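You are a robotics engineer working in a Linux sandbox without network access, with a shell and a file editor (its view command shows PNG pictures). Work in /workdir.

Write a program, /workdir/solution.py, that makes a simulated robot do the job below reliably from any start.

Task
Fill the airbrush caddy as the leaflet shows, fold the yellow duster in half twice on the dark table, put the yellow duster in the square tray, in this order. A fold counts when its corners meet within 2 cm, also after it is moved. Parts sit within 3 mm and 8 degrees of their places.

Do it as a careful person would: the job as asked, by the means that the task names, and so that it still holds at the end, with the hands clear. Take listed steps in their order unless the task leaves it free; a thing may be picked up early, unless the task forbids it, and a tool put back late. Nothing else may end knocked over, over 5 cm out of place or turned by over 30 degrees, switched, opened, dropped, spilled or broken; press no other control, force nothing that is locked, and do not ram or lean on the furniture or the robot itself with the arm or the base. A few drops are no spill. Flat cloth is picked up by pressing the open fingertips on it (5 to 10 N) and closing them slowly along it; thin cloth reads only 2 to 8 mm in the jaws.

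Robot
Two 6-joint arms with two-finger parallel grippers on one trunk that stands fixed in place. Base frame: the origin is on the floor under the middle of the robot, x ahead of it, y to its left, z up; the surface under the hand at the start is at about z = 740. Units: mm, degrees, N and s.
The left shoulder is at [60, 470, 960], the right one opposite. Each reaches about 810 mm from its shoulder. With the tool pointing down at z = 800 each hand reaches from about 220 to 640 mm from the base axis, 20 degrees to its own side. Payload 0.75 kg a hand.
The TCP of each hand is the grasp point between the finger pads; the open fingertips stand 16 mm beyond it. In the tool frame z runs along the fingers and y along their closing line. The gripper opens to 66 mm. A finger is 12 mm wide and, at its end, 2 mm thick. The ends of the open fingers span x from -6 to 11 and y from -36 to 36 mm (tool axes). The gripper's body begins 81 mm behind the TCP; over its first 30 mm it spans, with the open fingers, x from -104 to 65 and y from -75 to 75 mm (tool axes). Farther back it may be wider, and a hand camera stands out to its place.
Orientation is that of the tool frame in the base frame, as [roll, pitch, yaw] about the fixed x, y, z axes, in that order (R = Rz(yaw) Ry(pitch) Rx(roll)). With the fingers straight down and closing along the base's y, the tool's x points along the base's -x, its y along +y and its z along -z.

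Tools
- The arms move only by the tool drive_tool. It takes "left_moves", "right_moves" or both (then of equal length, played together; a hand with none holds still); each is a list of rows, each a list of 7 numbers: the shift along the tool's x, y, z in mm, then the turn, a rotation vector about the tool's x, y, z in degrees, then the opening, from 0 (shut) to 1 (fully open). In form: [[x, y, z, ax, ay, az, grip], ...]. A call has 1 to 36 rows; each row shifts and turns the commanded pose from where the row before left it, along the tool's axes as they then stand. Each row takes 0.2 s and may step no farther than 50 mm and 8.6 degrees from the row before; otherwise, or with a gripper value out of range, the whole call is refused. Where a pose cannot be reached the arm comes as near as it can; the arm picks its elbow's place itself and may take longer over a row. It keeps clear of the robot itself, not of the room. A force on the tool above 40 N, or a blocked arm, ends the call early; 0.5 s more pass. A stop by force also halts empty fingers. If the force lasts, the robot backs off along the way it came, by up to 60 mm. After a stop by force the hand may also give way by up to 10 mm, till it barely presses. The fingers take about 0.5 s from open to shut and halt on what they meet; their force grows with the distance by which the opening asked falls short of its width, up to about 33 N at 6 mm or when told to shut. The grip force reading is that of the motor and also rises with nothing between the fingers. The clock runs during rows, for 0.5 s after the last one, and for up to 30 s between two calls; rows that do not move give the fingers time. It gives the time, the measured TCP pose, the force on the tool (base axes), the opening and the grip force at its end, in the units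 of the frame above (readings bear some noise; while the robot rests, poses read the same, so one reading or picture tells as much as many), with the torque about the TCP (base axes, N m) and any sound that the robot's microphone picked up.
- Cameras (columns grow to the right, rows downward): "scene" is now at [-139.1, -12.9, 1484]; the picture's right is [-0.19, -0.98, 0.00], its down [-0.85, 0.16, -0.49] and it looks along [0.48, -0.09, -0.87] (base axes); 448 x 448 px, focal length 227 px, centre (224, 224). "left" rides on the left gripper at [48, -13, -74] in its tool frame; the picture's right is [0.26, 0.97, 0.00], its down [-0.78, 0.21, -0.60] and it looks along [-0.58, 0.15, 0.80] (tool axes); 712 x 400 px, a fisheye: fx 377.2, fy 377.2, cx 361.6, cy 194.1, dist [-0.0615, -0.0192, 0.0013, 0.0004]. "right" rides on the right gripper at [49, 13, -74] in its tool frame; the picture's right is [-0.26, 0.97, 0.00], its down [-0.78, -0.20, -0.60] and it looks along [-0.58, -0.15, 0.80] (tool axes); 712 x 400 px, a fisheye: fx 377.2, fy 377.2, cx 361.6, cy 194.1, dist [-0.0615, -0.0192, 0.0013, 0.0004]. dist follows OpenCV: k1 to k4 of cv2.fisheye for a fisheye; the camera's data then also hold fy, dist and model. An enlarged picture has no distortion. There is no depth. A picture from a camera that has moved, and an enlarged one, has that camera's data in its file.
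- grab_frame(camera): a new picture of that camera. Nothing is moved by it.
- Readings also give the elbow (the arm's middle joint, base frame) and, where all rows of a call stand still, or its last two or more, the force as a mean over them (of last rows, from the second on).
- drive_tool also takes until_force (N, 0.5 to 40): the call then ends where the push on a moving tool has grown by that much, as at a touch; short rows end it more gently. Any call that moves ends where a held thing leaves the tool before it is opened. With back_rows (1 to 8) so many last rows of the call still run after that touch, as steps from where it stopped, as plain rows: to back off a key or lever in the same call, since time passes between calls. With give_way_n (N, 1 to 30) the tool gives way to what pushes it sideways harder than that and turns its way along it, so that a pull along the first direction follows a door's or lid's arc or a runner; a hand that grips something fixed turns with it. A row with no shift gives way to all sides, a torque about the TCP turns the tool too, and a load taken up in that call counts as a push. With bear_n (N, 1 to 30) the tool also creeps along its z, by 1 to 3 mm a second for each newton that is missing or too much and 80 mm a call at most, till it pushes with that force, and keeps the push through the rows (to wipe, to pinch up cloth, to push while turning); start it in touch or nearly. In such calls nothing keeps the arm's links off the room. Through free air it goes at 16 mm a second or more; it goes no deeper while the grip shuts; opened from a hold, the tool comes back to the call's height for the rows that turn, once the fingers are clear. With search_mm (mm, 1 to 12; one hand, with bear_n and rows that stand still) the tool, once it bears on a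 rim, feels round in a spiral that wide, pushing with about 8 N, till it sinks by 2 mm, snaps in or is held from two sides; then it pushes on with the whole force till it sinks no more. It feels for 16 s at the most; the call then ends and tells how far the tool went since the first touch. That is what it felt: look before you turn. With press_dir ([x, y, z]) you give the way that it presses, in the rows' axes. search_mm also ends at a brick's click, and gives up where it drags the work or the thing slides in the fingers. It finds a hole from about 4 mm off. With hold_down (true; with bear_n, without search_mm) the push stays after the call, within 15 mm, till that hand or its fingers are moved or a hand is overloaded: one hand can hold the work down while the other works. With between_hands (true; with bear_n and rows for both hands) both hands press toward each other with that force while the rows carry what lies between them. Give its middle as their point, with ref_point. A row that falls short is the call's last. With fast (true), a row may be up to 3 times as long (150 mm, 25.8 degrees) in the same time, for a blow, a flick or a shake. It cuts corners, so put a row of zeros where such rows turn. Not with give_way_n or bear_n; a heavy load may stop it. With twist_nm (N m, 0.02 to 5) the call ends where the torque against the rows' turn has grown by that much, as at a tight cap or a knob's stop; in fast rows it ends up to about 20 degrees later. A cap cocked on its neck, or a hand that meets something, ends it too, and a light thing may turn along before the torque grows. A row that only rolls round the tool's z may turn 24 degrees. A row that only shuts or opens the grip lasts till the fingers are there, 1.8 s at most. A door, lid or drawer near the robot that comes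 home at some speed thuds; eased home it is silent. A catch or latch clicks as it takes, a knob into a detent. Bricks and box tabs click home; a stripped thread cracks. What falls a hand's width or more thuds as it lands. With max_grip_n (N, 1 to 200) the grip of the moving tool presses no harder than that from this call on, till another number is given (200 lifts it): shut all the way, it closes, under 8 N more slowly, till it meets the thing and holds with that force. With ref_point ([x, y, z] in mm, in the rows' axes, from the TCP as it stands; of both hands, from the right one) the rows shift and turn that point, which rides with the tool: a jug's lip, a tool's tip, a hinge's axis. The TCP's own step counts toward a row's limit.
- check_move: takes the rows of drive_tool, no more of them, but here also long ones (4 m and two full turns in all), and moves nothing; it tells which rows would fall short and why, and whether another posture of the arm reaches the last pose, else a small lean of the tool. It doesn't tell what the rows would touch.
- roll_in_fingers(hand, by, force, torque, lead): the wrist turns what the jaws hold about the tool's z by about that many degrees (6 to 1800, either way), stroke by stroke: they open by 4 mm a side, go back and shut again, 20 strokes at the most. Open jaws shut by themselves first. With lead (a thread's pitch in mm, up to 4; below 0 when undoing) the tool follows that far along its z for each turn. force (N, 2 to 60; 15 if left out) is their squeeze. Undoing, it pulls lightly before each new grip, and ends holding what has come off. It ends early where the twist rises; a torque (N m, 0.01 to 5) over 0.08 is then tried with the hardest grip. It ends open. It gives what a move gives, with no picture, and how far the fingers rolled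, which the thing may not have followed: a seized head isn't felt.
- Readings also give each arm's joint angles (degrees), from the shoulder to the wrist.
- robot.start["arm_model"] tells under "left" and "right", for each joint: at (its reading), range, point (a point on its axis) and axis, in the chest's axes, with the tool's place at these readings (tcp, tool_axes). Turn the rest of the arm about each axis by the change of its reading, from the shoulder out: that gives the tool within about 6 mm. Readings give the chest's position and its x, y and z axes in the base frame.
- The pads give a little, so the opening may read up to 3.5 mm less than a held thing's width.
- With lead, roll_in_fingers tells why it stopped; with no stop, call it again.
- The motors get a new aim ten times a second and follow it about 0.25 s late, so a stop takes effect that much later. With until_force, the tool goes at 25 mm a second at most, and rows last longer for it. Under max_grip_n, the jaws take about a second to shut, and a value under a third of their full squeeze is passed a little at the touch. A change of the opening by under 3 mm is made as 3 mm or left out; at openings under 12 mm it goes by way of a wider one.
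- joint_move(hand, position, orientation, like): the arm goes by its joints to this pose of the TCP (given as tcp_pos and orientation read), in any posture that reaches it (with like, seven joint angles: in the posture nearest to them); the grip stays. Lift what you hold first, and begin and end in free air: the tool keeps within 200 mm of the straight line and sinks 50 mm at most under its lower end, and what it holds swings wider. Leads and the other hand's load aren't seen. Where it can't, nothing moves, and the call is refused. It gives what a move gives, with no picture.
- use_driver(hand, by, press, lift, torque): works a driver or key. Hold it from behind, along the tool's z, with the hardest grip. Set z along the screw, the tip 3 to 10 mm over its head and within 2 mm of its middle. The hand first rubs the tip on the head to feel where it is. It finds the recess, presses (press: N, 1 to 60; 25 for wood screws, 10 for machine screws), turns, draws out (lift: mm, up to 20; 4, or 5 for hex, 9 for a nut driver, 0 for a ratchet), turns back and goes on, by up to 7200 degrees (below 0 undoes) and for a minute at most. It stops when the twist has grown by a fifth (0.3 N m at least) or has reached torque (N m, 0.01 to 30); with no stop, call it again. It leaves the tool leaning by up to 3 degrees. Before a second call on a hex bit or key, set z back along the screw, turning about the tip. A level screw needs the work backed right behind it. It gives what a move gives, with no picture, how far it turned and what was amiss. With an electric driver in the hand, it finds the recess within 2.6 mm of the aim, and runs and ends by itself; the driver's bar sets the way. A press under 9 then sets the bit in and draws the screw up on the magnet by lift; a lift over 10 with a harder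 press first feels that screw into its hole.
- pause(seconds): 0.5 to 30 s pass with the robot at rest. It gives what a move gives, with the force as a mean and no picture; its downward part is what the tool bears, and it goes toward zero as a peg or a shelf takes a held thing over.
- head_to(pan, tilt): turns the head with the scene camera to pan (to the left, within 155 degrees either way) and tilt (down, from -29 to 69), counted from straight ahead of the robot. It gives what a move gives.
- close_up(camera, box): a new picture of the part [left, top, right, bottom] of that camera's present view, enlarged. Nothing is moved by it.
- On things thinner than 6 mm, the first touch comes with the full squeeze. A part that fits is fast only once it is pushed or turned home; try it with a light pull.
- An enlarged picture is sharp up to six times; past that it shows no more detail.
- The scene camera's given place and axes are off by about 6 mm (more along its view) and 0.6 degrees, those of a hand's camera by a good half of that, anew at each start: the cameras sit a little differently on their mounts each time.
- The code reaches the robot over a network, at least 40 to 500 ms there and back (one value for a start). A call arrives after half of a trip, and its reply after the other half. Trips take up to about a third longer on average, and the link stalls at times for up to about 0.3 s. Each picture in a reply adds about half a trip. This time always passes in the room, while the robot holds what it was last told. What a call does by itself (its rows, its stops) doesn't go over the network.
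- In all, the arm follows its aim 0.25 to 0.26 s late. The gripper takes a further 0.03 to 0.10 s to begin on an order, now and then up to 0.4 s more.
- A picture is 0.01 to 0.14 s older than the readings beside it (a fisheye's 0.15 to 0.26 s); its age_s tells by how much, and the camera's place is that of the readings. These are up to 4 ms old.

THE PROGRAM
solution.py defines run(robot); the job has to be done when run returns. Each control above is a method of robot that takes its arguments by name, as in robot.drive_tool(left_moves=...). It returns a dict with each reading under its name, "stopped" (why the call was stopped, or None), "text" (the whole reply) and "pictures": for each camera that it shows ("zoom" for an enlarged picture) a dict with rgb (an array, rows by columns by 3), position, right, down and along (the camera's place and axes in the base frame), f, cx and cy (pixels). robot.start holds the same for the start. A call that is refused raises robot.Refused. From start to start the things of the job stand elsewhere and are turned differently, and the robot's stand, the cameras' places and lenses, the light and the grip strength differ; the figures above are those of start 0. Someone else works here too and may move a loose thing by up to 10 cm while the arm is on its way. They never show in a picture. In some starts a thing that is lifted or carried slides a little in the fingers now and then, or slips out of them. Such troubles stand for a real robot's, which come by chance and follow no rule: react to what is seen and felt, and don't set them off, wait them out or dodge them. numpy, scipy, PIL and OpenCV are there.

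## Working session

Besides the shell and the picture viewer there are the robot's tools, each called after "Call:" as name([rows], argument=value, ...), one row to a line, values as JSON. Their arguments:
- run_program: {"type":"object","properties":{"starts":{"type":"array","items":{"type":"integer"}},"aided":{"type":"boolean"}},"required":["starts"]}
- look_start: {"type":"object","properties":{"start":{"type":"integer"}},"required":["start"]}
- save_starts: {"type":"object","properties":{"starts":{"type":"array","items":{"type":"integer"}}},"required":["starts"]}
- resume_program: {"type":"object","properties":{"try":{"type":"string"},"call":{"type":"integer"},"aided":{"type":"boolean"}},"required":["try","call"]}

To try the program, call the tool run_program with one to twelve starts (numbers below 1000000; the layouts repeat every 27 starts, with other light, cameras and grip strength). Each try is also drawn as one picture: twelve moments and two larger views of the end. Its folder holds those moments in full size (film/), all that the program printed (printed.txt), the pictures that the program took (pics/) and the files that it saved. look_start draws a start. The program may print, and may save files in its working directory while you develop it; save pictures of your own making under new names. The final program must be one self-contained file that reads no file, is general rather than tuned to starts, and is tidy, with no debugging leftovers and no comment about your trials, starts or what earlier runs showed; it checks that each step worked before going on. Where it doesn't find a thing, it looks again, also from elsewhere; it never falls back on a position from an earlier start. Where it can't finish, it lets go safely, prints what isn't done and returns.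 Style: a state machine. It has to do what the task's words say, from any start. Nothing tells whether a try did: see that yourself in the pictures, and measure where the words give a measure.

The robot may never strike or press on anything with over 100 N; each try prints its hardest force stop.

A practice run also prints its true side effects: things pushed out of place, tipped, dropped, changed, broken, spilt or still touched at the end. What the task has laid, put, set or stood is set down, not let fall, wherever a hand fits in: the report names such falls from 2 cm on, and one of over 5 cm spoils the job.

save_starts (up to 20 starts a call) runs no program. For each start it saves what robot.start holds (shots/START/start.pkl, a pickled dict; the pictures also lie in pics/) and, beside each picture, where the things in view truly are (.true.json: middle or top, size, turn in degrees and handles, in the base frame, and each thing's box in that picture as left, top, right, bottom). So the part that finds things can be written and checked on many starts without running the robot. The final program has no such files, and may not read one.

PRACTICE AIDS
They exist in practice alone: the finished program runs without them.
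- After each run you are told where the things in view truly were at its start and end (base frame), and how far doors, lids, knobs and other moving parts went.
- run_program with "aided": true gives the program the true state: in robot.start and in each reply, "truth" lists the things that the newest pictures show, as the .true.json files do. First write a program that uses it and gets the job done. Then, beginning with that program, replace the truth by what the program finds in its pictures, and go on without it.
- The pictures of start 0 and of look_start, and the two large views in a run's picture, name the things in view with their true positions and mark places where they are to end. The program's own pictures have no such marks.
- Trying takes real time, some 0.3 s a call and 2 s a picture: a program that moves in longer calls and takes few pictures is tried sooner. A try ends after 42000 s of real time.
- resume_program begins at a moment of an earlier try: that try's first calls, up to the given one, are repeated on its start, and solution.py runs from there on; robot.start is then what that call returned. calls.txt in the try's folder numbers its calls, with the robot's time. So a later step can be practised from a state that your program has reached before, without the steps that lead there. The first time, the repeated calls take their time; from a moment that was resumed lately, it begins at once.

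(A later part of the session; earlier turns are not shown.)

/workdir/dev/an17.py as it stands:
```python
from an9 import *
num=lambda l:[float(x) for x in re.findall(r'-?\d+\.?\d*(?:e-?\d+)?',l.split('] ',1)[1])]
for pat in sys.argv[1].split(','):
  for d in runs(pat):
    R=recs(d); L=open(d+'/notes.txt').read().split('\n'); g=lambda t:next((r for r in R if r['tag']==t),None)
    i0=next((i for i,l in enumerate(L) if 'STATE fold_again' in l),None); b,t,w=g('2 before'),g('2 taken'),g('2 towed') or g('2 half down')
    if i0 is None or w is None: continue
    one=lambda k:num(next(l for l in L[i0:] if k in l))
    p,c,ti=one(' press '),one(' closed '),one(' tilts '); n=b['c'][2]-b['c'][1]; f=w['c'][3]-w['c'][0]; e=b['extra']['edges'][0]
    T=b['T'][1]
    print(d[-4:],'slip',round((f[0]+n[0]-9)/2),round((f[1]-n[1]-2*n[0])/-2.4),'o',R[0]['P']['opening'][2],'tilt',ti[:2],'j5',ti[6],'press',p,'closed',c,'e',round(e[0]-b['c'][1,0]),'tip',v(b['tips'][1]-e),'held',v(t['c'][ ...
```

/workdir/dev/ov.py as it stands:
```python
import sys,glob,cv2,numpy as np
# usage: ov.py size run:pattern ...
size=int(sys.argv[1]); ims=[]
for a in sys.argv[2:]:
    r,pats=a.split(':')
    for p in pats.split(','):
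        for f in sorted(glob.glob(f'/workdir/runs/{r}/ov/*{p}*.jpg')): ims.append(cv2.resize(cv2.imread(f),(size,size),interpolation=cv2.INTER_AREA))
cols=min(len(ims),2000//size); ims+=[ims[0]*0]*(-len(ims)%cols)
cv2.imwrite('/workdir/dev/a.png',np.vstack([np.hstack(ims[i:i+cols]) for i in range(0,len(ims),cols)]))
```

Call:
run_program(starts=[5205,5237,5256,5291,5310,5340,5364,5394,5426,5448,5480,5499], aided=true)

```text
start 5205: the program ran to its end; ended at 386 s after 152 calls; force stops 0; side effects: none; picture: runs/038_start5205/film.png
truly, at the start (base frame, mm): airbrush middle [334.0, 358.0, 751.0], turned 14.0 degrees; red paint bottle middle [292.0, 48.0, 781.0], turned -133.0 degrees; yellow paint bottle middle [380.0, 257.0, 781.0], turned -73.0 degrees; blue paint bottle middle [314.0, 147.0, 781.0], turned 77.0 degrees; green paint bottle middle [492.0, 371.0, 752.0], turned 0.0 degrees; cleaner bottle middle [399.0, 126.0, 784.0], turned 5.0 degrees; large colour cup middle [505.0, -98.0, 756.0], turned -148.0 degrees; small colour cup middle [389.0, 190.0, 763.0], turned -154.0 degrees; moisture trap middle [454.0, 240.0, 772.0], turned 170.0 degrees; brass hose coupler middle [433.0, 330.0, 765.0], turned 128.0 degrees; nozzle pot middle [329.0, 234.0, 764.0], turned 174.0 degrees; needle oil bottle middle [453.0, 84.0, 771.0], turned -76.0 degrees; yellow duster middle [422.0, -124.0, 741.0], its own corners [[555.0, -260.0, 741.0], [559.0, 0.0, 741.0], [296.0, 7.0, 741.0], [292.0, -253.0, 741.0]], 100% lying open; dark table top [500.0, -100.0, 740.0], turned -90.0 degrees; square tray top [421.0, -395.0, 744.0], turned 90.0 degrees; airbrush project board middle [461.0, 190.0, 745.0], turned -90.0 degrees
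truly, at the end (base frame, mm): airbrush middle [334.0, 358.0, 751.0], turned 14.0 degrees; red paint bottle middle [292.0, 48.0, 781.0], turned -133.0 degrees; yellow paint bottle middle [380.0, 257.0, 781.0], turned -73.0 degrees; blue paint bottle middle [314.0, 147.0, 781.0], turned 77.0 degrees; green paint bottle middle [492.0, 371.0, 752.0], turned 0.0 degrees; cleaner bottle middle [399.0, 126.0, 784.0], turned 5.0 degrees; large colour cup middle [556.0, 289.0, 774.0], turned 142.0 degrees; small colour cup middle [389.0, 190.0, 763.0], turned -154.0 degrees; moisture trap middle [454.0, 240.0, 772.0], turned 170.0 degrees; brass hose coupler middle [433.0, 330.0, 765.0], turned 128.0 degrees; nozzle pot middle [329.0, 234.0, 764.0], turned 174.0 degrees; needle oil bottle middle [453.0, 84.0, 771.0], turned -76.0 degrees; yellow duster middle [408.0, -109.0, 746.0], its own corners [[340.0, -169.0, 742.0], [340.0, -165.0, 744.0], [348.0, -170.0, 744.0], [347.0, -162.0, 741.0]], 27% lying open; dark table top [500.0, -100.0, 740.0], turned -90.0 degrees; square tray top [421.0, -395.0, 744.0], turned 90.0 degrees; square tray middle [421.0, -395.0, 751.0], turned -90.0 degrees
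Not done: the airbrush is not in the caddy; the moisture trap is not in the caddy; the small colour cup is not in the caddy; the large colour cup is not in the caddy; the needle oil bottle is not in the caddy; the nozzle pot is not in the caddy; the brass hose coupler is not in the caddy; the cleaner bottle is not in the caddy; the green paint bottle is not in the caddy; the blue paint bottle is not in the caddy; the yellow paint bottle is not in the caddy; the red paint bottle is not in the caddy

start 5237: the program ran to its end; ended at 383 s after 146 calls; force stops 0; side effects: none; picture: runs/038_start5237/film.png
truly, at the start (base frame, mm): airbrush middle [417.0, 230.0, 756.0], turned -90.0 degrees; red paint bottle middle [573.0, 12.0, 772.0], turned -130.0 degrees; yellow paint bottle middle [621.0, 388.0, 781.0], turned 115.0 degrees; blue paint bottle middle [528.0, 238.0, 781.0], turned 51.0 degrees; green paint bottle middle [486.0, 429.0, 752.0], turned 178.0 degrees; cleaner bottle middle [415.0, 341.0, 784.0], turned 108.0 degrees; large colour cup middle [582.0, 94.0, 765.0], turned -2.0 degrees; small colour cup middle [360.0, 271.0, 753.0], turned -69.0 degrees; moisture trap middle [548.0, 283.0, 772.0], turned 30.0 degrees; brass hose coupler middle [491.0, 186.0, 765.0], turned -95.0 degrees; nozzle pot middle [519.0, 327.0, 764.0], turned 64.0 degrees; needle oil bottle middle [421.0, 118.0, 771.0], turned 38.0 degrees; yellow duster middle [534.0, -96.0, 741.0], its own corners [[667.0, -233.0, 741.0], [671.0, 27.0, 741.0], [408.0, 35.0, 741.0], [404.0, -225.0, 741.0]], 100% lying open; dark table top [600.0, -50.0, 740.0], turned -90.0 degrees; square tray top [521.0, -345.0, 744.0], turned 90.0 degrees; airbrush project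 board middle [561.0, 240.0, 745.0], turned -90.0 degrees
truly, at the end (base frame, mm): airbrush middle [417.0, 230.0, 756.0], turned -90.0 degrees; red paint bottle middle [700.0, 283.0, 790.0], turned -119.0 degrees; yellow paint bottle middle [621.0, 388.0, 781.0], turned 115.0 degrees; blue paint bottle middle [528.0, 238.0, 781.0], turned 51.0 degrees; green paint bottle middle [486.0, 429.0, 752.0], turned 178.0 degrees; cleaner bottle middle [415.0, 341.0, 784.0], turned 108.0 degrees; large colour cup middle [582.0, 94.0, 765.0], turned -2.0 degrees; small colour cup middle [360.0, 271.0, 753.0], turned -69.0 degrees; moisture trap middle [548.0, 283.0, 772.0], turned 30.0 degrees; brass hose coupler middle [491.0, 186.0, 765.0], turned -95.0 degrees; nozzle pot middle [519.0, 327.0, 764.0], turned 64.0 degrees; needle oil bottle middle [421.0, 118.0, 771.0], turned 38.0 degrees; yellow duster middle [474.0, -113.0, 746.0], its own corners [[398.0, -155.0, 741.0], [423.0, -177.0, 742.0], [418.0, -179.0, 742.0], [412.0, -176.0, 741.0]], 29% lying open; dark table top [600.0, -50.0, 740.0], turned -90.0 degrees; square tray top [521.0, -345.0, 744.0], turned 90.0 degrees; square tray middle [521.0, -345.0, 751.0], turned -90.0 degrees
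Not done: the airbrush is not in the caddy; the moisture trap is not in the caddy; the small colour cup is not in the caddy; the large colour cup is not in the caddy; the needle oil bottle is not in the caddy; the nozzle pot is not in the caddy; the brass hose coupler is not in the caddy; the cleaner bottle is not in the caddy; the green paint bottle is not in the caddy; the blue paint bottle is not in the caddy; the yellow paint bottle is not in the caddy; the red paint bottle is not in the caddy

start 5256: the program ran to its end; ended at 493 s after 205 calls; force stops 0; side effects: none; picture: runs/038_start5256/film.png
truly, at the start (base frame, mm): airbrush middle [317.0, 330.0, 756.0], turned -90.0 degrees; red paint bottle middle [480.0, 44.0, 772.0], turned -36.0 degrees; yellow paint bottle middle [273.0, 446.0, 771.0], turned -77.0 degrees; blue paint bottle middle [278.0, 490.0, 771.0], turned 6.0 degrees; green paint bottle middle [381.0, 398.0, 781.0], turned -90.0 degrees; cleaner bottle middle [395.0, 286.0, 784.0], turned 175.0 degrees; large colour cup middle [421.0, 218.0, 765.0], turned -87.0 degrees; moisture trap middle [450.0, 417.0, 772.0], turned -36.0 degrees; brass hose coupler middle [301.0, 208.0, 765.0], turned 42.0 degrees; needle oil bottle middle [323.0, 489.0, 771.0], turned -45.0 degrees; yellow duster middle [422.0, 27.0, 741.0], its own corners [[555.0, -110.0, 741.0], [559.0, 151.0, 741.0], [296.0, 158.0, 741.0], [292.0, -103.0, 741.0]], 100% lying open; dark table top [499.0, 50.0, 740.0], turned -90.0 degrees; square tray top [421.0, -245.0, 744.0], turned 90.0 degrees; airbrush project board middle [461.0, 340.0, 745.0], turned -90.0 degrees; airbrush caddy middle [552.0, 340.0, 760.0], turned -90.0 degrees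; square tray middle [421.0, -245.0, 751.0], turned -90.0 degrees
truly, at the end (base frame, mm): airbrush middle [317.0, 330.0, 756.0], turned -90.0 degrees; red paint bottle middle [601.0, 382.0, 790.0], turned -5.0 degrees; yellow paint bottle middle [273.0, 446.0, 771.0], turned -77.0 degrees; blue paint bottle middle [278.0, 490.0, 771.0], turned 6.0 degrees; green paint bottle middle [381.0, 398.0, 781.0], turned -90.0 degrees; cleaner bottle middle [395.0, 286.0, 784.0], turned 175.0 degrees; large colour cup middle [421.0, 218.0, 765.0], turned -87.0 degrees; moisture trap middle [450.0, 417.0, 772.0], turned -36.0 degrees; brass hose coupler middle [301.0, 208.0, 765.0], turned 42.0 degrees; needle oil bottle middle [323.0, 489.0, 771.0], turned -45.0 degrees; yellow duster middle [433.0, -74.0, 747.0], its own corners [[363.0, -127.0, 742.0], [385.0, -128.0, 744.0], [379.0, -132.0, 763.0], [366.0, -117.0, 741.0]], 26% lying open; dark table top [499.0, 50.0, 740.0], turned -90.0 degrees; square tray top [421.0, -245.0, 744.0], turned 90.0 degrees; airbrush project board middle [461.0, 340.0, 745.0], turned -90.0 degrees; airbrush caddy middle [552.0, 340.0, 760.0], turned -90.0 degrees; square tray middle [421.0, -245.0, 751.0], turned -90.0 degrees
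Not done: the airbrush is not in the caddy; the moisture trap is not in the caddy; the small colour cup is not in the caddy; the large colour cup is not in the caddy; the needle oil bottle is not in the caddy; the nozzle pot is not in the caddy; the brass hose coupler is not in the caddy; the cleaner bottle is not in the caddy; the green paint bottle is not in the caddy; the blue paint bottle is not in the caddy; the yellow paint bottle is not in the caddy; the red paint bottle is not in the caddy

start 5291: the program ran to its end; ended at 354 s after 146 calls; force stops 0; side effects: none; picture: runs/038_start5291/film.png
truly, at the start (base frame, mm): airbrush middle [417.0, 230.0, 756.0], turned -90.0 degrees; red paint bottle middle [573.0, 12.0, 772.0], turned -130.0 degrees; yellow paint bottle middle [621.0, 388.0, 781.0], turned 115.0 degrees; blue paint bottle middle [528.0, 238.0, 781.0], turned 51.0 degrees; green paint bottle middle [486.0, 429.0, 752.0], turned 178.0 degrees; cleaner bottle middle [415.0, 341.0, 784.0], turned 108.0 degrees; large colour cup middle [582.0, 94.0, 765.0], turned -2.0 degrees; small colour cup middle [360.0, 271.0, 753.0], turned -69.0 degrees; moisture trap middle [548.0, 283.0, 772.0], turned 30.0 degrees; brass hose coupler middle [491.0, 186.0, 765.0], turned -95.0 degrees; nozzle pot middle [519.0, 327.0, 764.0], turned 64.0 degrees; needle oil bottle middle [421.0, 118.0, 771.0], turned 38.0 degrees; yellow duster middle [534.0, -97.0, 741.0], its own corners [[667.0, -233.0, 741.0], [671.0, 27.0, 741.0], [408.0, 35.0, 741.0], [404.0, -225.0, 741.0]], 100% lying open; dark table top [600.0, -50.0, 740.0], turned -90.0 degrees; square tray top [521.0, -345.0, 744.0], turned 90.0 degrees; airbrush project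 board middle [561.0, 240.0, 745.0], turned -90.0 degrees
truly, at the end (base frame, mm): airbrush middle [417.0, 230.0, 756.0], turned -90.0 degrees; red paint bottle middle [701.0, 283.0, 790.0], turned -39.0 degrees; yellow paint bottle middle [621.0, 388.0, 781.0], turned 115.0 degrees; blue paint bottle middle [528.0, 238.0, 781.0], turned 51.0 degrees; green paint bottle middle [486.0, 429.0, 752.0], turned 178.0 degrees; cleaner bottle middle [415.0, 341.0, 784.0], turned 108.0 degrees; large colour cup middle [582.0, 94.0, 765.0], turned -2.0 degrees; small colour cup middle [360.0, 271.0, 753.0], turned -69.0 degrees; moisture trap middle [548.0, 283.0, 772.0], turned 30.0 degrees; brass hose coupler middle [491.0, 186.0, 765.0], turned -95.0 degrees; nozzle pot middle [519.0, 327.0, 764.0], turned 64.0 degrees; needle oil bottle middle [421.0, 118.0, 771.0], turned 38.0 degrees; yellow duster middle [471.0, -85.0, 747.0], its own corners [[405.0, -143.0, 742.0], [410.0, -144.0, 743.0], [410.0, -144.0, 745.0], [414.0, -140.0, 741.0]], 27% lying open; dark table top [600.0, -50.0, 740.0], turned -90.0 degrees; square tray top [521.0, -345.0, 744.0], turned 90.0 degrees; square tray middle [521.0, -345.0, 751.0], turned -90.0 degrees
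Not done: the airbrush is not in the caddy; the moisture trap is not in the caddy; the small colour cup is not in the caddy; the large colour cup is not in the caddy; the needle oil bottle is not in the caddy; the nozzle pot is not in the caddy; the brass hose coupler is not in the caddy; the cleaner bottle is not in the caddy; the green paint bottle is not in the caddy; the blue paint bottle is not in the caddy; the yellow paint bottle is not in the caddy; the red paint bottle is not in the caddy

start 5310: the program ran to its end; ended at 359 s after 156 calls; force stops 0; side effects: none; picture: runs/038_start5310/film.png
truly, at the start (base frame, mm): airbrush middle [317.0, 330.0, 756.0], turned -90.0 degrees; red paint bottle middle [480.0, 43.0, 772.0], turned -36.0 degrees; yellow paint bottle middle [273.0, 446.0, 771.0], turned -77.0 degrees; blue paint bottle middle [278.0, 490.0, 771.0], turned 6.0 degrees; green paint bottle middle [381.0, 398.0, 781.0], turned -90.0 degrees; cleaner bottle middle [395.0, 286.0, 784.0], turned 175.0 degrees; large colour cup middle [421.0, 218.0, 765.0], turned -87.0 degrees; moisture trap middle [450.0, 417.0, 772.0], turned -36.0 degrees; brass hose coupler middle [301.0, 208.0, 765.0], turned 42.0 degrees; nozzle pot middle [524.0, 137.0, 756.0], turned -26.0 degrees; needle oil bottle middle [323.0, 489.0, 771.0], turned -45.0 degrees; yellow duster middle [422.0, 26.0, 741.0], its own corners [[555.0, -110.0, 741.0], [559.0, 150.0, 741.0], [296.0, 157.0, 741.0], [292.0, -103.0, 741.0]], 100% lying open; dark table top [500.0, 50.0, 740.0], turned -90.0 degrees; square tray top [421.0, -245.0, 744.0], turned 90.0 degrees; airbrush project board middle [461.0, 340.0, 745.0], turned -90.0 degrees; airbrush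 caddy middle [552.0, 340.0, 760.0], turned -90.0 degrees
truly, at the end (base frame, mm): airbrush middle [317.0, 330.0, 756.0], turned -90.0 degrees; red paint bottle middle [601.0, 382.0, 790.0], turned 3.0 degrees; yellow paint bottle middle [273.0, 446.0, 771.0], turned -77.0 degrees; blue paint bottle middle [278.0, 490.0, 771.0], turned 6.0 degrees; green paint bottle middle [381.0, 398.0, 781.0], turned -90.0 degrees; cleaner bottle middle [395.0, 286.0, 784.0], turned 175.0 degrees; large colour cup middle [421.0, 218.0, 765.0], turned -87.0 degrees; moisture trap middle [450.0, 417.0, 772.0], turned -36.0 degrees; brass hose coupler middle [301.0, 208.0, 765.0], turned 42.0 degrees; needle oil bottle middle [323.0, 489.0, 771.0], turned -45.0 degrees; yellow duster middle [406.0, -32.0, 747.0], its own corners [[338.0, -93.0, 741.0], [345.0, -90.0, 743.0], [345.0, -87.0, 745.0], [350.0, -83.0, 741.0]], 24% lying open; dark table top [500.0, 50.0, 740.0], turned -90.0 degrees; square tray top [421.0, -245.0, 744.0], turned 90.0 degrees; airbrush project board middle [461.0, 340.0, 745.0], turned -90.0 degrees; airbrush caddy middle [552.0, 340.0, 760.0], turned -90.0 degrees; square tray middle [421.0, -245.0, 751.0], turned -90.0 degrees
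Not done: the airbrush is not in the caddy; the moisture trap is not in the caddy; the small colour cup is not in the caddy; the large colour cup is not in the caddy; the needle oil bottle is not in the caddy; the nozzle pot is not in the caddy; the brass hose coupler is not in the caddy; the cleaner bottle is not in the caddy; the green paint bottle is not in the caddy; the blue paint bottle is not in the caddy; the yellow paint bottle is not in the caddy; the red paint bottle is not in the caddy

start 5340: the program ran to its end; ended at 323 s after 144 calls; force stops 0; side effects: none; picture: runs/038_start5340/film.png
truly, at the start (base frame, mm): airbrush middle [333.0, 358.0, 751.0], turned 14.0 degrees; red paint bottle middle [292.0, 48.0, 781.0], turned -133.0 degrees; yellow paint bottle middle [380.0, 257.0, 781.0], turned -73.0 degrees; blue paint bottle middle [314.0, 147.0, 781.0], turned 77.0 degrees; green paint bottle middle [492.0, 371.0, 752.0], turned 0.0 degrees; cleaner bottle middle [399.0, 126.0, 784.0], turned 5.0 degrees; large colour cup middle [505.0, -98.0, 756.0], turned -148.0 degrees; small colour cup middle [389.0, 190.0, 763.0], turned -154.0 degrees; moisture trap middle [454.0, 240.0, 772.0], turned 170.0 degrees; brass hose coupler middle [433.0, 330.0, 765.0], turned 128.0 degrees; nozzle pot middle [329.0, 234.0, 764.0], turned 174.0 degrees; needle oil bottle middle [453.0, 84.0, 771.0], turned -76.0 degrees; yellow duster middle [422.0, -123.0, 741.0], its own corners [[555.0, -260.0, 741.0], [559.0, 1.0, 741.0], [296.0, 8.0, 741.0], [292.0, -253.0, 741.0]], 100% lying open; dark table top [500.0, -100.0, 740.0], turned -90.0 degrees; square tray top [421.0, -395.0, 744.0], turned 90.0 degrees; airbrush project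 board middle [461.0, 190.0, 745.0], turned -90.0 degrees
truly, at the end (base frame, mm): airbrush middle [333.0, 358.0, 751.0], turned 14.0 degrees; red paint bottle middle [292.0, 48.0, 781.0], turned -133.0 degrees; yellow paint bottle middle [380.0, 257.0, 781.0], turned -73.0 degrees; blue paint bottle middle [314.0, 147.0, 781.0], turned 77.0 degrees; green paint bottle middle [492.0, 371.0, 752.0], turned 0.0 degrees; cleaner bottle middle [399.0, 126.0, 784.0], turned 5.0 degrees; large colour cup middle [555.0, 289.0, 774.0], turned -38.0 degrees; small colour cup middle [389.0, 190.0, 763.0], turned -154.0 degrees; moisture trap middle [454.0, 240.0, 772.0], turned 170.0 degrees; brass hose coupler middle [433.0, 330.0, 765.0], turned 128.0 degrees; nozzle pot middle [329.0, 234.0, 764.0], turned 174.0 degrees; needle oil bottle middle [453.0, 84.0, 771.0], turned -76.0 degrees; yellow duster middle [418.0, -93.0, 746.0], its own corners [[348.0, -150.0, 743.0], [355.0, -151.0, 743.0], [357.0, -155.0, 743.0], [358.0, -146.0, 741.0]], 28% lying open; dark table top [500.0, -100.0, 740.0], turned -90.0 degrees; square tray top [421.0, -395.0, 744.0], turned 90.0 degrees; square tray middle [421.0, -395.0, 751.0], turned -90.0 degrees
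Not done: the airbrush is not in the caddy; the moisture trap is not in the caddy; the small colour cup is not in the caddy; the large colour cup is not in the caddy; the needle oil bottle is not in the caddy; the nozzle pot is not in the caddy; the brass hose coupler is not in the caddy; the cleaner bottle is not in the caddy; the green paint bottle is not in the caddy; the blue paint bottle is not in the caddy; the yellow paint bottle is not in the caddy; the red paint bottle is not in the caddy

start 5364: the program ran to its end; ended at 438 s after 179 calls; force stops 0; side effects: none; picture: runs/038_start5364/film.png
truly, at the start (base frame, mm): airbrush middle [317.0, 330.0, 756.0], turned -90.0 degrees; red paint bottle middle [480.0, 43.0, 772.0], turned -36.0 degrees; yellow paint bottle middle [273.0, 446.0, 771.0], turned -77.0 degrees; blue paint bottle middle [278.0, 490.0, 771.0], turned 6.0 degrees; green paint bottle middle [381.0, 398.0, 781.0], turned -90.0 degrees; cleaner bottle middle [395.0, 286.0, 784.0], turned 175.0 degrees; large colour cup middle [421.0, 218.0, 765.0], turned -87.0 degrees; moisture trap middle [450.0, 417.0, 772.0], turned -36.0 degrees; brass hose coupler middle [301.0, 208.0, 765.0], turned 42.0 degrees; needle oil bottle middle [323.0, 489.0, 771.0], turned -45.0 degrees; yellow duster middle [422.0, 26.0, 741.0], its own corners [[555.0, -110.0, 741.0], [559.0, 150.0, 741.0], [296.0, 157.0, 741.0], [292.0, -103.0, 741.0]], 100% lying open; dark table top [500.0, 50.0, 740.0], turned -90.0 degrees; square tray top [421.0, -245.0, 744.0], turned 90.0 degrees; airbrush project board middle [461.0, 340.0, 745.0], turned -90.0 degrees; airbrush caddy middle [552.0, 340.0, 760.0], turned -90.0 degrees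; caddy leaflet middle [648.0, -99.0, 885.0], turned -89.0 degrees
truly, at the end (base frame, mm): airbrush middle [317.0, 330.0, 756.0], turned -90.0 degrees; red paint bottle middle [601.0, 383.0, 790.0], turned -6.0 degrees; yellow paint bottle middle [273.0, 446.0, 771.0], turned -77.0 degrees; blue paint bottle middle [278.0, 490.0, 771.0], turned 6.0 degrees; green paint bottle middle [381.0, 398.0, 781.0], turned -90.0 degrees; cleaner bottle middle [395.0, 286.0, 784.0], turned 175.0 degrees; large colour cup middle [421.0, 218.0, 765.0], turned -87.0 degrees; moisture trap middle [450.0, 417.0, 772.0], turned -36.0 degrees; brass hose coupler middle [301.0, 208.0, 765.0], turned 42.0 degrees; needle oil bottle middle [323.0, 489.0, 771.0], turned -45.0 degrees; yellow duster middle [418.0, -49.0, 747.0], its own corners [[349.0, -112.0, 741.0], [352.0, -107.0, 743.0], [361.0, -110.0, 746.0], [362.0, -108.0, 741.0]], 27% lying open; dark table top [500.0, 50.0, 740.0], turned -90.0 degrees; square tray top [421.0, -245.0, 744.0], turned 90.0 degrees; airbrush project board middle [461.0, 340.0, 745.0], turned -90.0 degrees; airbrush caddy middle [552.0, 340.0, 760.0], turned -90.0 degrees; square tray middle [421.0, -245.0, 751.0], turned -90.0 degrees
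Not done: the airbrush is not in the caddy; the moisture trap is not in the caddy; the small colour cup is not in the caddy; the large colour cup is not in the caddy; the needle oil bottle is not in the caddy; the nozzle pot is not in the caddy; the brass hose coupler is not in the caddy; the cleaner bottle is not in the caddy; the green paint bottle is not in the caddy; the blue paint bottle is not in the caddy; the yellow paint bottle is not in the caddy; the red paint bottle is not in the caddy

start 5394: the program ran to its end; ended at 381 s after 145 calls; force stops 0; side effects: none; picture: runs/038_start5394/film.png
truly, at the start (base frame, mm): airbrush middle [334.0, 358.0, 751.0], turned 14.0 degrees; red paint bottle middle [292.0, 48.0, 781.0], turned -133.0 degrees; yellow paint bottle middle [380.0, 257.0, 781.0], turned -73.0 degrees; blue paint bottle middle [314.0, 147.0, 781.0], turned 77.0 degrees; green paint bottle middle [492.0, 371.0, 752.0], turned 0.0 degrees; cleaner bottle middle [399.0, 126.0, 784.0], turned 5.0 degrees; large colour cup middle [505.0, -98.0, 756.0], turned -148.0 degrees; small colour cup middle [389.0, 190.0, 763.0], turned -154.0 degrees; moisture trap middle [454.0, 240.0, 772.0], turned 170.0 degrees; brass hose coupler middle [433.0, 330.0, 765.0], turned 128.0 degrees; nozzle pot middle [329.0, 234.0, 764.0], turned 174.0 degrees; needle oil bottle middle [453.0, 84.0, 771.0], turned -76.0 degrees; yellow duster middle [422.0, -124.0, 741.0], its own corners [[555.0, -260.0, 741.0], [559.0, 0.0, 741.0], [296.0, 7.0, 741.0], [292.0, -253.0, 741.0]], 100% lying open; dark table top [500.0, -100.0, 740.0], turned -90.0 degrees; square tray top [421.0, -395.0, 744.0], turned 90.0 degrees; airbrush project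 board middle [461.0, 190.0, 745.0], turned -90.0 degrees
truly, at the end (base frame, mm): airbrush middle [334.0, 358.0, 751.0], turned 14.0 degrees; red paint bottle middle [292.0, 48.0, 781.0], turned -133.0 degrees; yellow paint bottle middle [380.0, 257.0, 781.0], turned -73.0 degrees; blue paint bottle middle [314.0, 147.0, 781.0], turned 77.0 degrees; green paint bottle middle [492.0, 371.0, 752.0], turned 0.0 degrees; cleaner bottle middle [399.0, 126.0, 784.0], turned 5.0 degrees; large colour cup middle [555.0, 289.0, 774.0], turned 143.0 degrees; small colour cup middle [389.0, 190.0, 763.0], turned -154.0 degrees; moisture trap middle [454.0, 240.0, 772.0], turned 170.0 degrees; brass hose coupler middle [433.0, 330.0, 765.0], turned 128.0 degrees; nozzle pot middle [329.0, 234.0, 764.0], turned 174.0 degrees; needle oil bottle middle [453.0, 84.0, 771.0], turned -76.0 degrees; yellow duster middle [415.0, -109.0, 746.0], its own corners [[341.0, -153.0, 741.0], [363.0, -172.0, 743.0], [357.0, -178.0, 741.0], [356.0, -173.0, 741.0]], 29% lying open; dark table top [500.0, -100.0, 740.0], turned -90.0 degrees; square tray top [421.0, -395.0, 744.0], turned 90.0 degrees; square tray middle [421.0, -395.0, 751.0], turned -90.0 degrees
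Not done: the airbrush is not in the caddy; the moisture trap is not in the caddy; the small colour cup is not in the caddy; the large colour cup is not in the caddy; the needle oil bottle is not in the caddy; the nozzle pot is not in the caddy; the brass hose coupler is not in the caddy; the cleaner bottle is not in the caddy; the green paint bottle is not in the caddy; the blue paint bottle is not in the caddy; the yellow paint bottle is not in the caddy; the red paint bottle is not in the caddy

start 5426: the program ran to its end; ended at 383 s after 153 calls; force stops 0; side effects: none; picture: runs/038_start5426/film.png
truly, at the start (base frame, mm): airbrush middle [417.0, 230.0, 756.0], turned -90.0 degrees; red paint bottle middle [573.0, 12.0, 772.0], turned -130.0 degrees; yellow paint bottle middle [621.0, 388.0, 781.0], turned 115.0 degrees; blue paint bottle middle [528.0, 238.0, 781.0], turned 51.0 degrees; green paint bottle middle [486.0, 429.0, 752.0], turned 178.0 degrees; cleaner bottle middle [415.0, 341.0, 784.0], turned 108.0 degrees; small colour cup middle [360.0, 271.0, 753.0], turned -69.0 degrees; moisture trap middle [548.0, 283.0, 772.0], turned 30.0 degrees; brass hose coupler middle [491.0, 186.0, 765.0], turned -95.0 degrees; nozzle pot middle [519.0, 327.0, 764.0], turned 64.0 degrees; needle oil bottle middle [421.0, 118.0, 771.0], turned 38.0 degrees; yellow duster middle [534.0, -97.0, 741.0], its own corners [[667.0, -233.0, 741.0], [671.0, 27.0, 741.0], [408.0, 35.0, 741.0], [404.0, -225.0, 741.0]], 100% lying open; dark table top [600.0, -50.0, 740.0], turned -90.0 degrees; square tray top [521.0, -345.0, 744.0], turned 90.0 degrees; square tray middle [521.0, -345.0, 751.0], turned -90.0 degrees; airbrush project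 board middle [561.0, 240.0, 745.0], turned -90.0 degrees
truly, at the end (base frame, mm): airbrush middle [417.0, 230.0, 756.0], turned -90.0 degrees; red paint bottle middle [701.0, 282.0, 790.0], turned -52.0 degrees; yellow paint bottle middle [621.0, 388.0, 781.0], turned 115.0 degrees; blue paint bottle middle [528.0, 238.0, 781.0], turned 51.0 degrees; green paint bottle middle [486.0, 429.0, 752.0], turned 178.0 degrees; cleaner bottle middle [415.0, 341.0, 784.0], turned 108.0 degrees; small colour cup middle [360.0, 271.0, 753.0], turned -69.0 degrees; moisture trap middle [548.0, 283.0, 772.0], turned 30.0 degrees; brass hose coupler middle [491.0, 186.0, 765.0], turned -95.0 degrees; nozzle pot middle [519.0, 327.0, 764.0], turned 64.0 degrees; needle oil bottle middle [421.0, 118.0, 771.0], turned 38.0 degrees; yellow duster middle [467.0, -107.0, 746.0], its own corners [[400.0, -164.0, 742.0], [402.0, -165.0, 744.0], [406.0, -167.0, 752.0], [404.0, -155.0, 741.0]], 27% lying open; dark table top [600.0, -50.0, 740.0], turned -90.0 degrees; square tray top [521.0, -345.0, 744.0], turned 90.0 degrees; square tray middle [521.0, -345.0, 751.0], turned -90.0 degrees
Not done: the airbrush is not in the caddy; the moisture trap is not in the caddy; the small colour cup is not in the caddy; the large colour cup is not in the caddy; the needle oil bottle is not in the caddy; the nozzle pot is not in the caddy; the brass hose coupler is not in the caddy; the cleaner bottle is not in the caddy; the green paint bottle is not in the caddy; the blue paint bottle is not in the caddy; the yellow paint bottle is not in the caddy; the red paint bottle is not in the caddy

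start 5448: the program ran to its end; ended at 334 s after 149 calls; force stops 0; side effects: none; picture: runs/038_start5448/film.png
truly, at the start (base frame, mm): airbrush middle [334.0, 358.0, 751.0], turned 14.0 degrees; red paint bottle middle [292.0, 48.0, 781.0], turned -133.0 degrees; yellow paint bottle middle [380.0, 257.0, 781.0], turned -73.0 degrees; blue paint bottle middle [314.0, 147.0, 781.0], turned 77.0 degrees; green paint bottle middle [492.0, 371.0, 752.0], turned 0.0 degrees; cleaner bottle middle [399.0, 126.0, 784.0], turned 5.0 degrees; large colour cup middle [505.0, -98.0, 756.0], turned -148.0 degrees; small colour cup middle [389.0, 190.0, 763.0], turned -154.0 degrees; moisture trap middle [454.0, 240.0, 772.0], turned 170.0 degrees; brass hose coupler middle [433.0, 330.0, 765.0], turned 128.0 degrees; nozzle pot middle [329.0, 234.0, 764.0], turned 174.0 degrees; needle oil bottle middle [453.0, 84.0, 771.0], turned -76.0 degrees; yellow duster middle [422.0, -124.0, 741.0], its own corners [[555.0, -260.0, 741.0], [559.0, 0.0, 741.0], [296.0, 7.0, 741.0], [292.0, -253.0, 741.0]], 100% lying open; dark table top [500.0, -100.0, 740.0], turned -90.0 degrees; square tray top [421.0, -395.0, 744.0], turned 90.0 degrees; airbrush project board middle [461.0, 190.0, 745.0], turned -90.0 degrees
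truly, at the end (base frame, mm): airbrush middle [334.0, 358.0, 751.0], turned 14.0 degrees; red paint bottle middle [292.0, 48.0, 781.0], turned -133.0 degrees; yellow paint bottle middle [380.0, 257.0, 781.0], turned -73.0 degrees; blue paint bottle middle [314.0, 147.0, 781.0], turned 77.0 degrees; green paint bottle middle [492.0, 371.0, 752.0], turned 0.0 degrees; cleaner bottle middle [399.0, 126.0, 784.0], turned 5.0 degrees; large colour cup middle [554.0, 288.0, 774.0], turned 142.0 degrees; small colour cup middle [389.0, 190.0, 763.0], turned -154.0 degrees; moisture trap middle [454.0, 240.0, 772.0], turned 170.0 degrees; brass hose coupler middle [433.0, 330.0, 765.0], turned 127.0 degrees; nozzle pot middle [329.0, 234.0, 764.0], turned 174.0 degrees; needle oil bottle middle [453.0, 84.0, 771.0], turned -76.0 degrees; yellow duster middle [415.0, -113.0, 746.0], its own corners [[345.0, -171.0, 741.0], [344.0, -166.0, 741.0], [354.0, -168.0, 745.0], [361.0, -171.0, 741.0]], 27% lying open; dark table top [500.0, -100.0, 740.0], turned -90.0 degrees; square tray top [421.0, -395.0, 744.0], turned 90.0 degrees; square tray middle [421.0, -395.0, 751.0], turned -90.0 degrees
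Not done: the airbrush is not in the caddy; the moisture trap is not in the caddy; the small colour cup is not in the caddy; the large colour cup is not in the caddy; the needle oil bottle is not in the caddy; the nozzle pot is not in the caddy; the brass hose coupler is not in the caddy; the cleaner bottle is not in the caddy; the green paint bottle is not in the caddy; the blue paint bottle is not in the caddy; the yellow paint bottle is not in the caddy; the red paint bottle is not in the caddy

start 5480: the program ran to its end; ended at 353 s after 146 calls; force stops 0; side effects: none; picture: runs/038_start5480/film.png
truly, at the start (base frame, mm): airbrush middle [417.0, 230.0, 756.0], turned -90.0 degrees; red paint bottle middle [573.0, 12.0, 772.0], turned -130.0 degrees; yellow paint bottle middle [621.0, 388.0, 781.0], turned 115.0 degrees; blue paint bottle middle [528.0, 238.0, 781.0], turned 51.0 degrees; green paint bottle middle [486.0, 429.0, 752.0], turned 178.0 degrees; cleaner bottle middle [415.0, 341.0, 784.0], turned 108.0 degrees; large colour cup middle [582.0, 94.0, 765.0], turned -2.0 degrees; small colour cup middle [360.0, 271.0, 753.0], turned -69.0 degrees; moisture trap middle [548.0, 283.0, 772.0], turned 30.0 degrees; brass hose coupler middle [491.0, 186.0, 765.0], turned -95.0 degrees; nozzle pot middle [519.0, 327.0, 764.0], turned 64.0 degrees; needle oil bottle middle [421.0, 118.0, 771.0], turned 38.0 degrees; yellow duster middle [534.0, -96.0, 741.0], its own corners [[667.0, -233.0, 741.0], [671.0, 27.0, 741.0], [408.0, 35.0, 741.0], [404.0, -225.0, 741.0]], 100% lying open; dark table top [600.0, -50.0, 740.0], turned -90.0 degrees; square tray top [521.0, -345.0, 744.0], turned 90.0 degrees; airbrush project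 board middle [561.0, 240.0, 745.0], turned -90.0 degrees
truly, at the end (base frame, mm): airbrush middle [417.0, 230.0, 756.0], turned -90.0 degrees; red paint bottle middle [701.0, 283.0, 790.0], turned -120.0 degrees; yellow paint bottle middle [621.0, 388.0, 781.0], turned 115.0 degrees; blue paint bottle middle [528.0, 238.0, 781.0], turned 51.0 degrees; green paint bottle middle [486.0, 429.0, 752.0], turned 178.0 degrees; cleaner bottle middle [415.0, 341.0, 784.0], turned 108.0 degrees; large colour cup middle [582.0, 94.0, 765.0], turned -2.0 degrees; small colour cup middle [360.0, 271.0, 753.0], turned -69.0 degrees; moisture trap middle [548.0, 283.0, 772.0], turned 30.0 degrees; brass hose coupler middle [491.0, 186.0, 765.0], turned -95.0 degrees; nozzle pot middle [519.0, 327.0, 764.0], turned 64.0 degrees; needle oil bottle middle [421.0, 118.0, 771.0], turned 38.0 degrees; yellow duster middle [469.0, -125.0, 750.0], its own corners [[400.0, -176.0, 741.0], [403.0, -172.0, 743.0], [404.0, -179.0, 745.0], [410.0, -158.0, 741.0]], 22% lying open; dark table top [600.0, -50.0, 740.0], turned -90.0 degrees; square tray top [521.0, -345.0, 744.0], turned 90.0 degrees; square tray middle [521.0, -345.0, 751.0], turned -90.0 degrees
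Not done: the airbrush is not in the caddy; the moisture trap is not in the caddy; the small colour cup is not in the caddy; the large colour cup is not in the caddy; the needle oil bottle is not in the caddy; the nozzle pot is not in the caddy; the brass hose coupler is not in the caddy; the cleaner bottle is not in the caddy; the green paint bottle is not in the caddy; the blue paint bottle is not in the caddy; the yellow paint bottle is not in the caddy; the red paint bottle is not in the caddy

start 5499: the program ran to its end; ended at 342 s after 157 calls; force stops 0; side effects: none; picture: runs/038_start5499/film.png
truly, at the start (base frame, mm): airbrush middle [317.0, 330.0, 756.0], turned -90.0 degrees; red paint bottle middle [480.0, 43.0, 772.0], turned -36.0 degrees; yellow paint bottle middle [273.0, 446.0, 771.0], turned -77.0 degrees; blue paint bottle middle [278.0, 490.0, 771.0], turned 6.0 degrees; green paint bottle middle [381.0, 398.0, 781.0], turned -90.0 degrees; cleaner bottle middle [395.0, 286.0, 784.0], turned 175.0 degrees; large colour cup middle [421.0, 218.0, 765.0], turned -87.0 degrees; moisture trap middle [450.0, 417.0, 772.0], turned -36.0 degrees; brass hose coupler middle [301.0, 208.0, 765.0], turned 42.0 degrees; needle oil bottle middle [323.0, 489.0, 771.0], turned -45.0 degrees; yellow duster middle [422.0, 26.0, 741.0], its own corners [[555.0, -110.0, 741.0], [559.0, 150.0, 741.0], [296.0, 157.0, 741.0], [292.0, -103.0, 741.0]], 100% lying open; dark table top [500.0, 50.0, 740.0], turned -90.0 degrees; square tray top [421.0, -245.0, 744.0], turned 90.0 degrees; airbrush project board middle [461.0, 340.0, 745.0], turned -90.0 degrees; airbrush caddy middle [552.0, 340.0, 760.0], turned -90.0 degrees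; square tray middle [421.0, -245.0, 751.0], turned -90.0 degrees
truly, at the end (base frame, mm): airbrush middle [317.0, 330.0, 756.0], turned -90.0 degrees; red paint bottle middle [601.0, 384.0, 790.0], turned -5.0 degrees; yellow paint bottle middle [273.0, 446.0, 771.0], turned -77.0 degrees; blue paint bottle middle [278.0, 490.0, 771.0], turned 6.0 degrees; green paint bottle middle [381.0, 398.0, 781.0], turned -90.0 degrees; cleaner bottle middle [395.0, 286.0, 784.0], turned 175.0 degrees; large colour cup middle [421.0, 218.0, 765.0], turned -87.0 degrees; moisture trap middle [450.0, 417.0, 772.0], turned -36.0 degrees; brass hose coupler middle [301.0, 208.0, 765.0], turned 42.0 degrees; needle oil bottle middle [323.0, 489.0, 771.0], turned -45.0 degrees; yellow duster middle [407.0, -26.0, 747.0], its own corners [[343.0, -87.0, 741.0], [339.0, -76.0, 741.0], [341.0, -73.0, 750.0], [358.0, -79.0, 741.0]], 25% lying open; dark table top [500.0, 50.0, 740.0], turned -90.0 degrees; square tray top [421.0, -245.0, 744.0], turned 90.0 degrees; airbrush project board middle [461.0, 340.0, 745.0], turned -90.0 degrees; airbrush caddy middle [552.0, 340.0, 760.0], turned -90.0 degrees; square tray middle [421.0, -245.0, 751.0], turned -90.0 degrees
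Not done: the airbrush is not in the caddy; the moisture trap is not in the caddy; the small colour cup is not in the caddy; the large colour cup is not in the caddy; the needle oil bottle is not in the caddy; the nozzle pot is not in the caddy; the brass hose coupler is not in the caddy; the cleaner bottle is not in the caddy; the green paint bottle is not in the caddy; the blue paint bottle is not in the caddy; the yellow paint bottle is not in the caddy; the red paint bottle is not in the caddy
```

```bash
cd /workdir/dev; cp -r ../src src_038; python an17.py 038 | sed -E 's/tilt.*closed/closed/' | cut -c1-150; python an16.py 038 opening short inset2
```

```text
5205 slip 3 5 o 46 closed [1.19, 0.63, 0.49, 1.5, 2.0, 5.8, 2.9, 33.3] e -1 tip (18,1,10) held (-23,-48,10) (-18,-57,13)
5237 slip 8 15 o 52 closed [2.98, 1.39, 0.17, 0.9, 2.4, 7.8, 3.0, 31.6] e 1 tip (21,-1,9) held (-31,-40,-0) (-31,-51,8)
5256 slip 0 2 o 56 closed [3.26, 1.04, -0.28, 1.2, 4.3, 6.3, 3.4, 22.6] e 1 tip (22,0,7) held (-15,-50,11) (-9,-54,23)
5291 slip 2 2 o 46 closed [2.39, 0.83, -0.64, 2.2, 3.4, 7.7, 3.8, 9.3] e -2 tip (19,0,9) held (-35,-43,5) (-35,-49,6)
5310 slip 4 4 o 52 closed [-2.75, 1.95, 0.2, -0.7, 3.3, 10.8, 7.3, 15.8] e 0 tip (22,-1,9) held (-34,-37,1) (-23,-44,17)
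5340 slip 4 5 o 56 closed [0.97, 1.01, -1.43, 1.1, 4.2, 7.6, 2.9, 33.2] e 2 tip (23,-1,10) held (-34,-38,6) (-32,-47,11)
5364 slip 6 8 o 46 closed [1.91, -0.12, -0.35, 0.4, 3.2, 8.3, 3.8, 20.5] e 3 tip (17,-3,8) held (-23,-36,4) (-14,-38,11)
5394 slip 5 8 o 52 closed [-0.37, -1.12, -1.28, 0.6, 2.8, 8.7, 4.6, 5.1] e -2 tip (22,1,9) held (-25,-40,7) (-25,-44,9)
5426 slip 1 4 o 56 closed [1.44, -0.95, 0.05, 0.7, 2.3, 8.0, 5.0, 24.9] e 4 tip (23,-1,9) held (-23,-38,14) (-16,-43,20)
5448 slip 6 6 o 46 closed [0.41, -0.86, -0.96, 2.0, 5.8, 7.0, 3.5, 32.7] e 1 tip (17,-2,9) held (-24,-42,7) (-14,-42,11)
5480 slip 4 -2 o 52 closed [1.65, -0.04, -0.23, 2.8, 4.2, 6.2, 3.7, 33.1] e 1 tip (22,-1,8) held (-21,-40,12) (-23,-42,14)
5499 slip 6 5 o 56 closed [2.85, 0.23, 0.27, 1.3, 2.6, 7.5, 7.0, 20.7] e 0 tip (23,1,8) held (-29,-22,1) (-27,-34,13)
== 038_start5205 opening=46
    half n(10,0) f(0,9) | OK e(-1,59) j2.9 u96 f(-1,9) | hang(0,20,4) | tow(5,8) r173 | down(5,8) | tip(39,58,20) | Q (7,7,-1)(0,4,2)(8,-1,2) ALL 10
== 038_start5237 opening=52
    half n(10,-3) f(-1,4) | OK e(1,56) j2.8 u95 f(-1,3) | hang(4,6,9) | tow(16,-19) r177 | down(16,-19) | tip(54,32,24) | Q (14,-21,0)(25,-22,1)(20,-24,1) ALL 33
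== 038_start5256 opening=56
    half n(9,-1) f(-4,7) | OK e(1,58) j3.4 u100 f(-4,9) | hang(2,11,-2) | tow(0,11) r147 | down(0,11) | tip(55,50,21) | Q (3,10,-1)(22,-1,2)(16,-5,21) ALL 30
== 038_start5291 opening=46
    half n(4,0) f(-7,2) | OK e(-2,61) j3.3 u95 f(-7,2) | hang(9,8,10) | tow(9,3) r174 | down(9,3) | tip(39,55,21) | Q (9,3,-1)(5,-1,1)(5,-1,3) ALL 10
== 038_start5310 opening=52
    half n(6,8) f(-7,6) | OK e(0,58) j4.5 u82 f(-6,7) | hang(12,14,13) | tow(12,10) r183 | down(12,10) | tip(40,53,22) | Q (12,10,0)(7,3,2)(7,6,4) ALL 16
== 038_start5340 opening=56
    half n(7,2) f(-3,8) | OK e(2,58) j2.9 u120 f(-2,9) | hang(3,15,9) | tow(10,4) r179 | down(10,4) | tip(43,52,22) | Q (10,4,-2)(7,-1,0)(9,-5,0) ALL 11
== 038_start5364 opening=46
    half n(9,5) f(-3,12) | OK e(3,49) j3.6 u93 f(-4,12) | hang(14,17,10) | tow(13,4) r178 | down(13,4) | tip(43,45,20) | Q (13,4,0)(3,5,2)(12,2,5) ALL 14
== 038_start5394 opening=52
    half n(3,-4) f(-5,-3) | OK e(-2,49) j3.8 u120 f(-6,-2) | hang(19,4,11) | tow(16,-17) r180 | down(16,-17) | tip(53,28,23) | Q (15,-20,0)(22,-19,2)(16,-25,0) ALL 30
== 038_start5426 opening=56
    half n(9,2) f(0,13) | OK e(4,49) j4.6 u113 f(0,12) | hang(8,15,0) | tow(2,10) r170 | down(2,10) | tip(41,43,21) | Q (4,9,-1)(2,-1,2)(6,-3,10) ALL 16
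== 038_start5448 opening=46
    half n(6,4) f(-7,10) | OK e(1,52) j3.5 u93 f(-5,10) | hang(17,12,11) | tow(15,1) r175 | down(15,1) | tip(45,48,24) | Q (16,0,0)(-1,5,0)(9,3,4) ALL 18
== 038_start5480 opening=52
    half n(7,-2) f(-2,8) | OK e(1,53) j3.1 u97 f(-4,10) | hang(11,30,9) | tow(11,18) r177 | down(11,18) | tip(42,44,24) | Q (10,18,0)(3,4,2)(4,-3,4) ALL 22
== 038_start5499 opening=56
    half n(7,6) f(-6,8) | OK e(0,53) j3.2 u86 f(-6,9) | hang(1,14,17) | tow(15,8) r182 | down(15,8) | tip(40,49,24) | Q (15,8,0)(-4,11,0)(-2,14,9) ALL 20
```

```bash
cd /workdir/dev; python ov.py 400 $(for s in 5205 5237 5256 5291 5310 5340 5364 5394 5426 5448 5480 5499; do echo 038_start$s:c_quarter; done) 038_start5256:2_under,2_towed 038_start5480:2_towed
```

```text
(no output)
```

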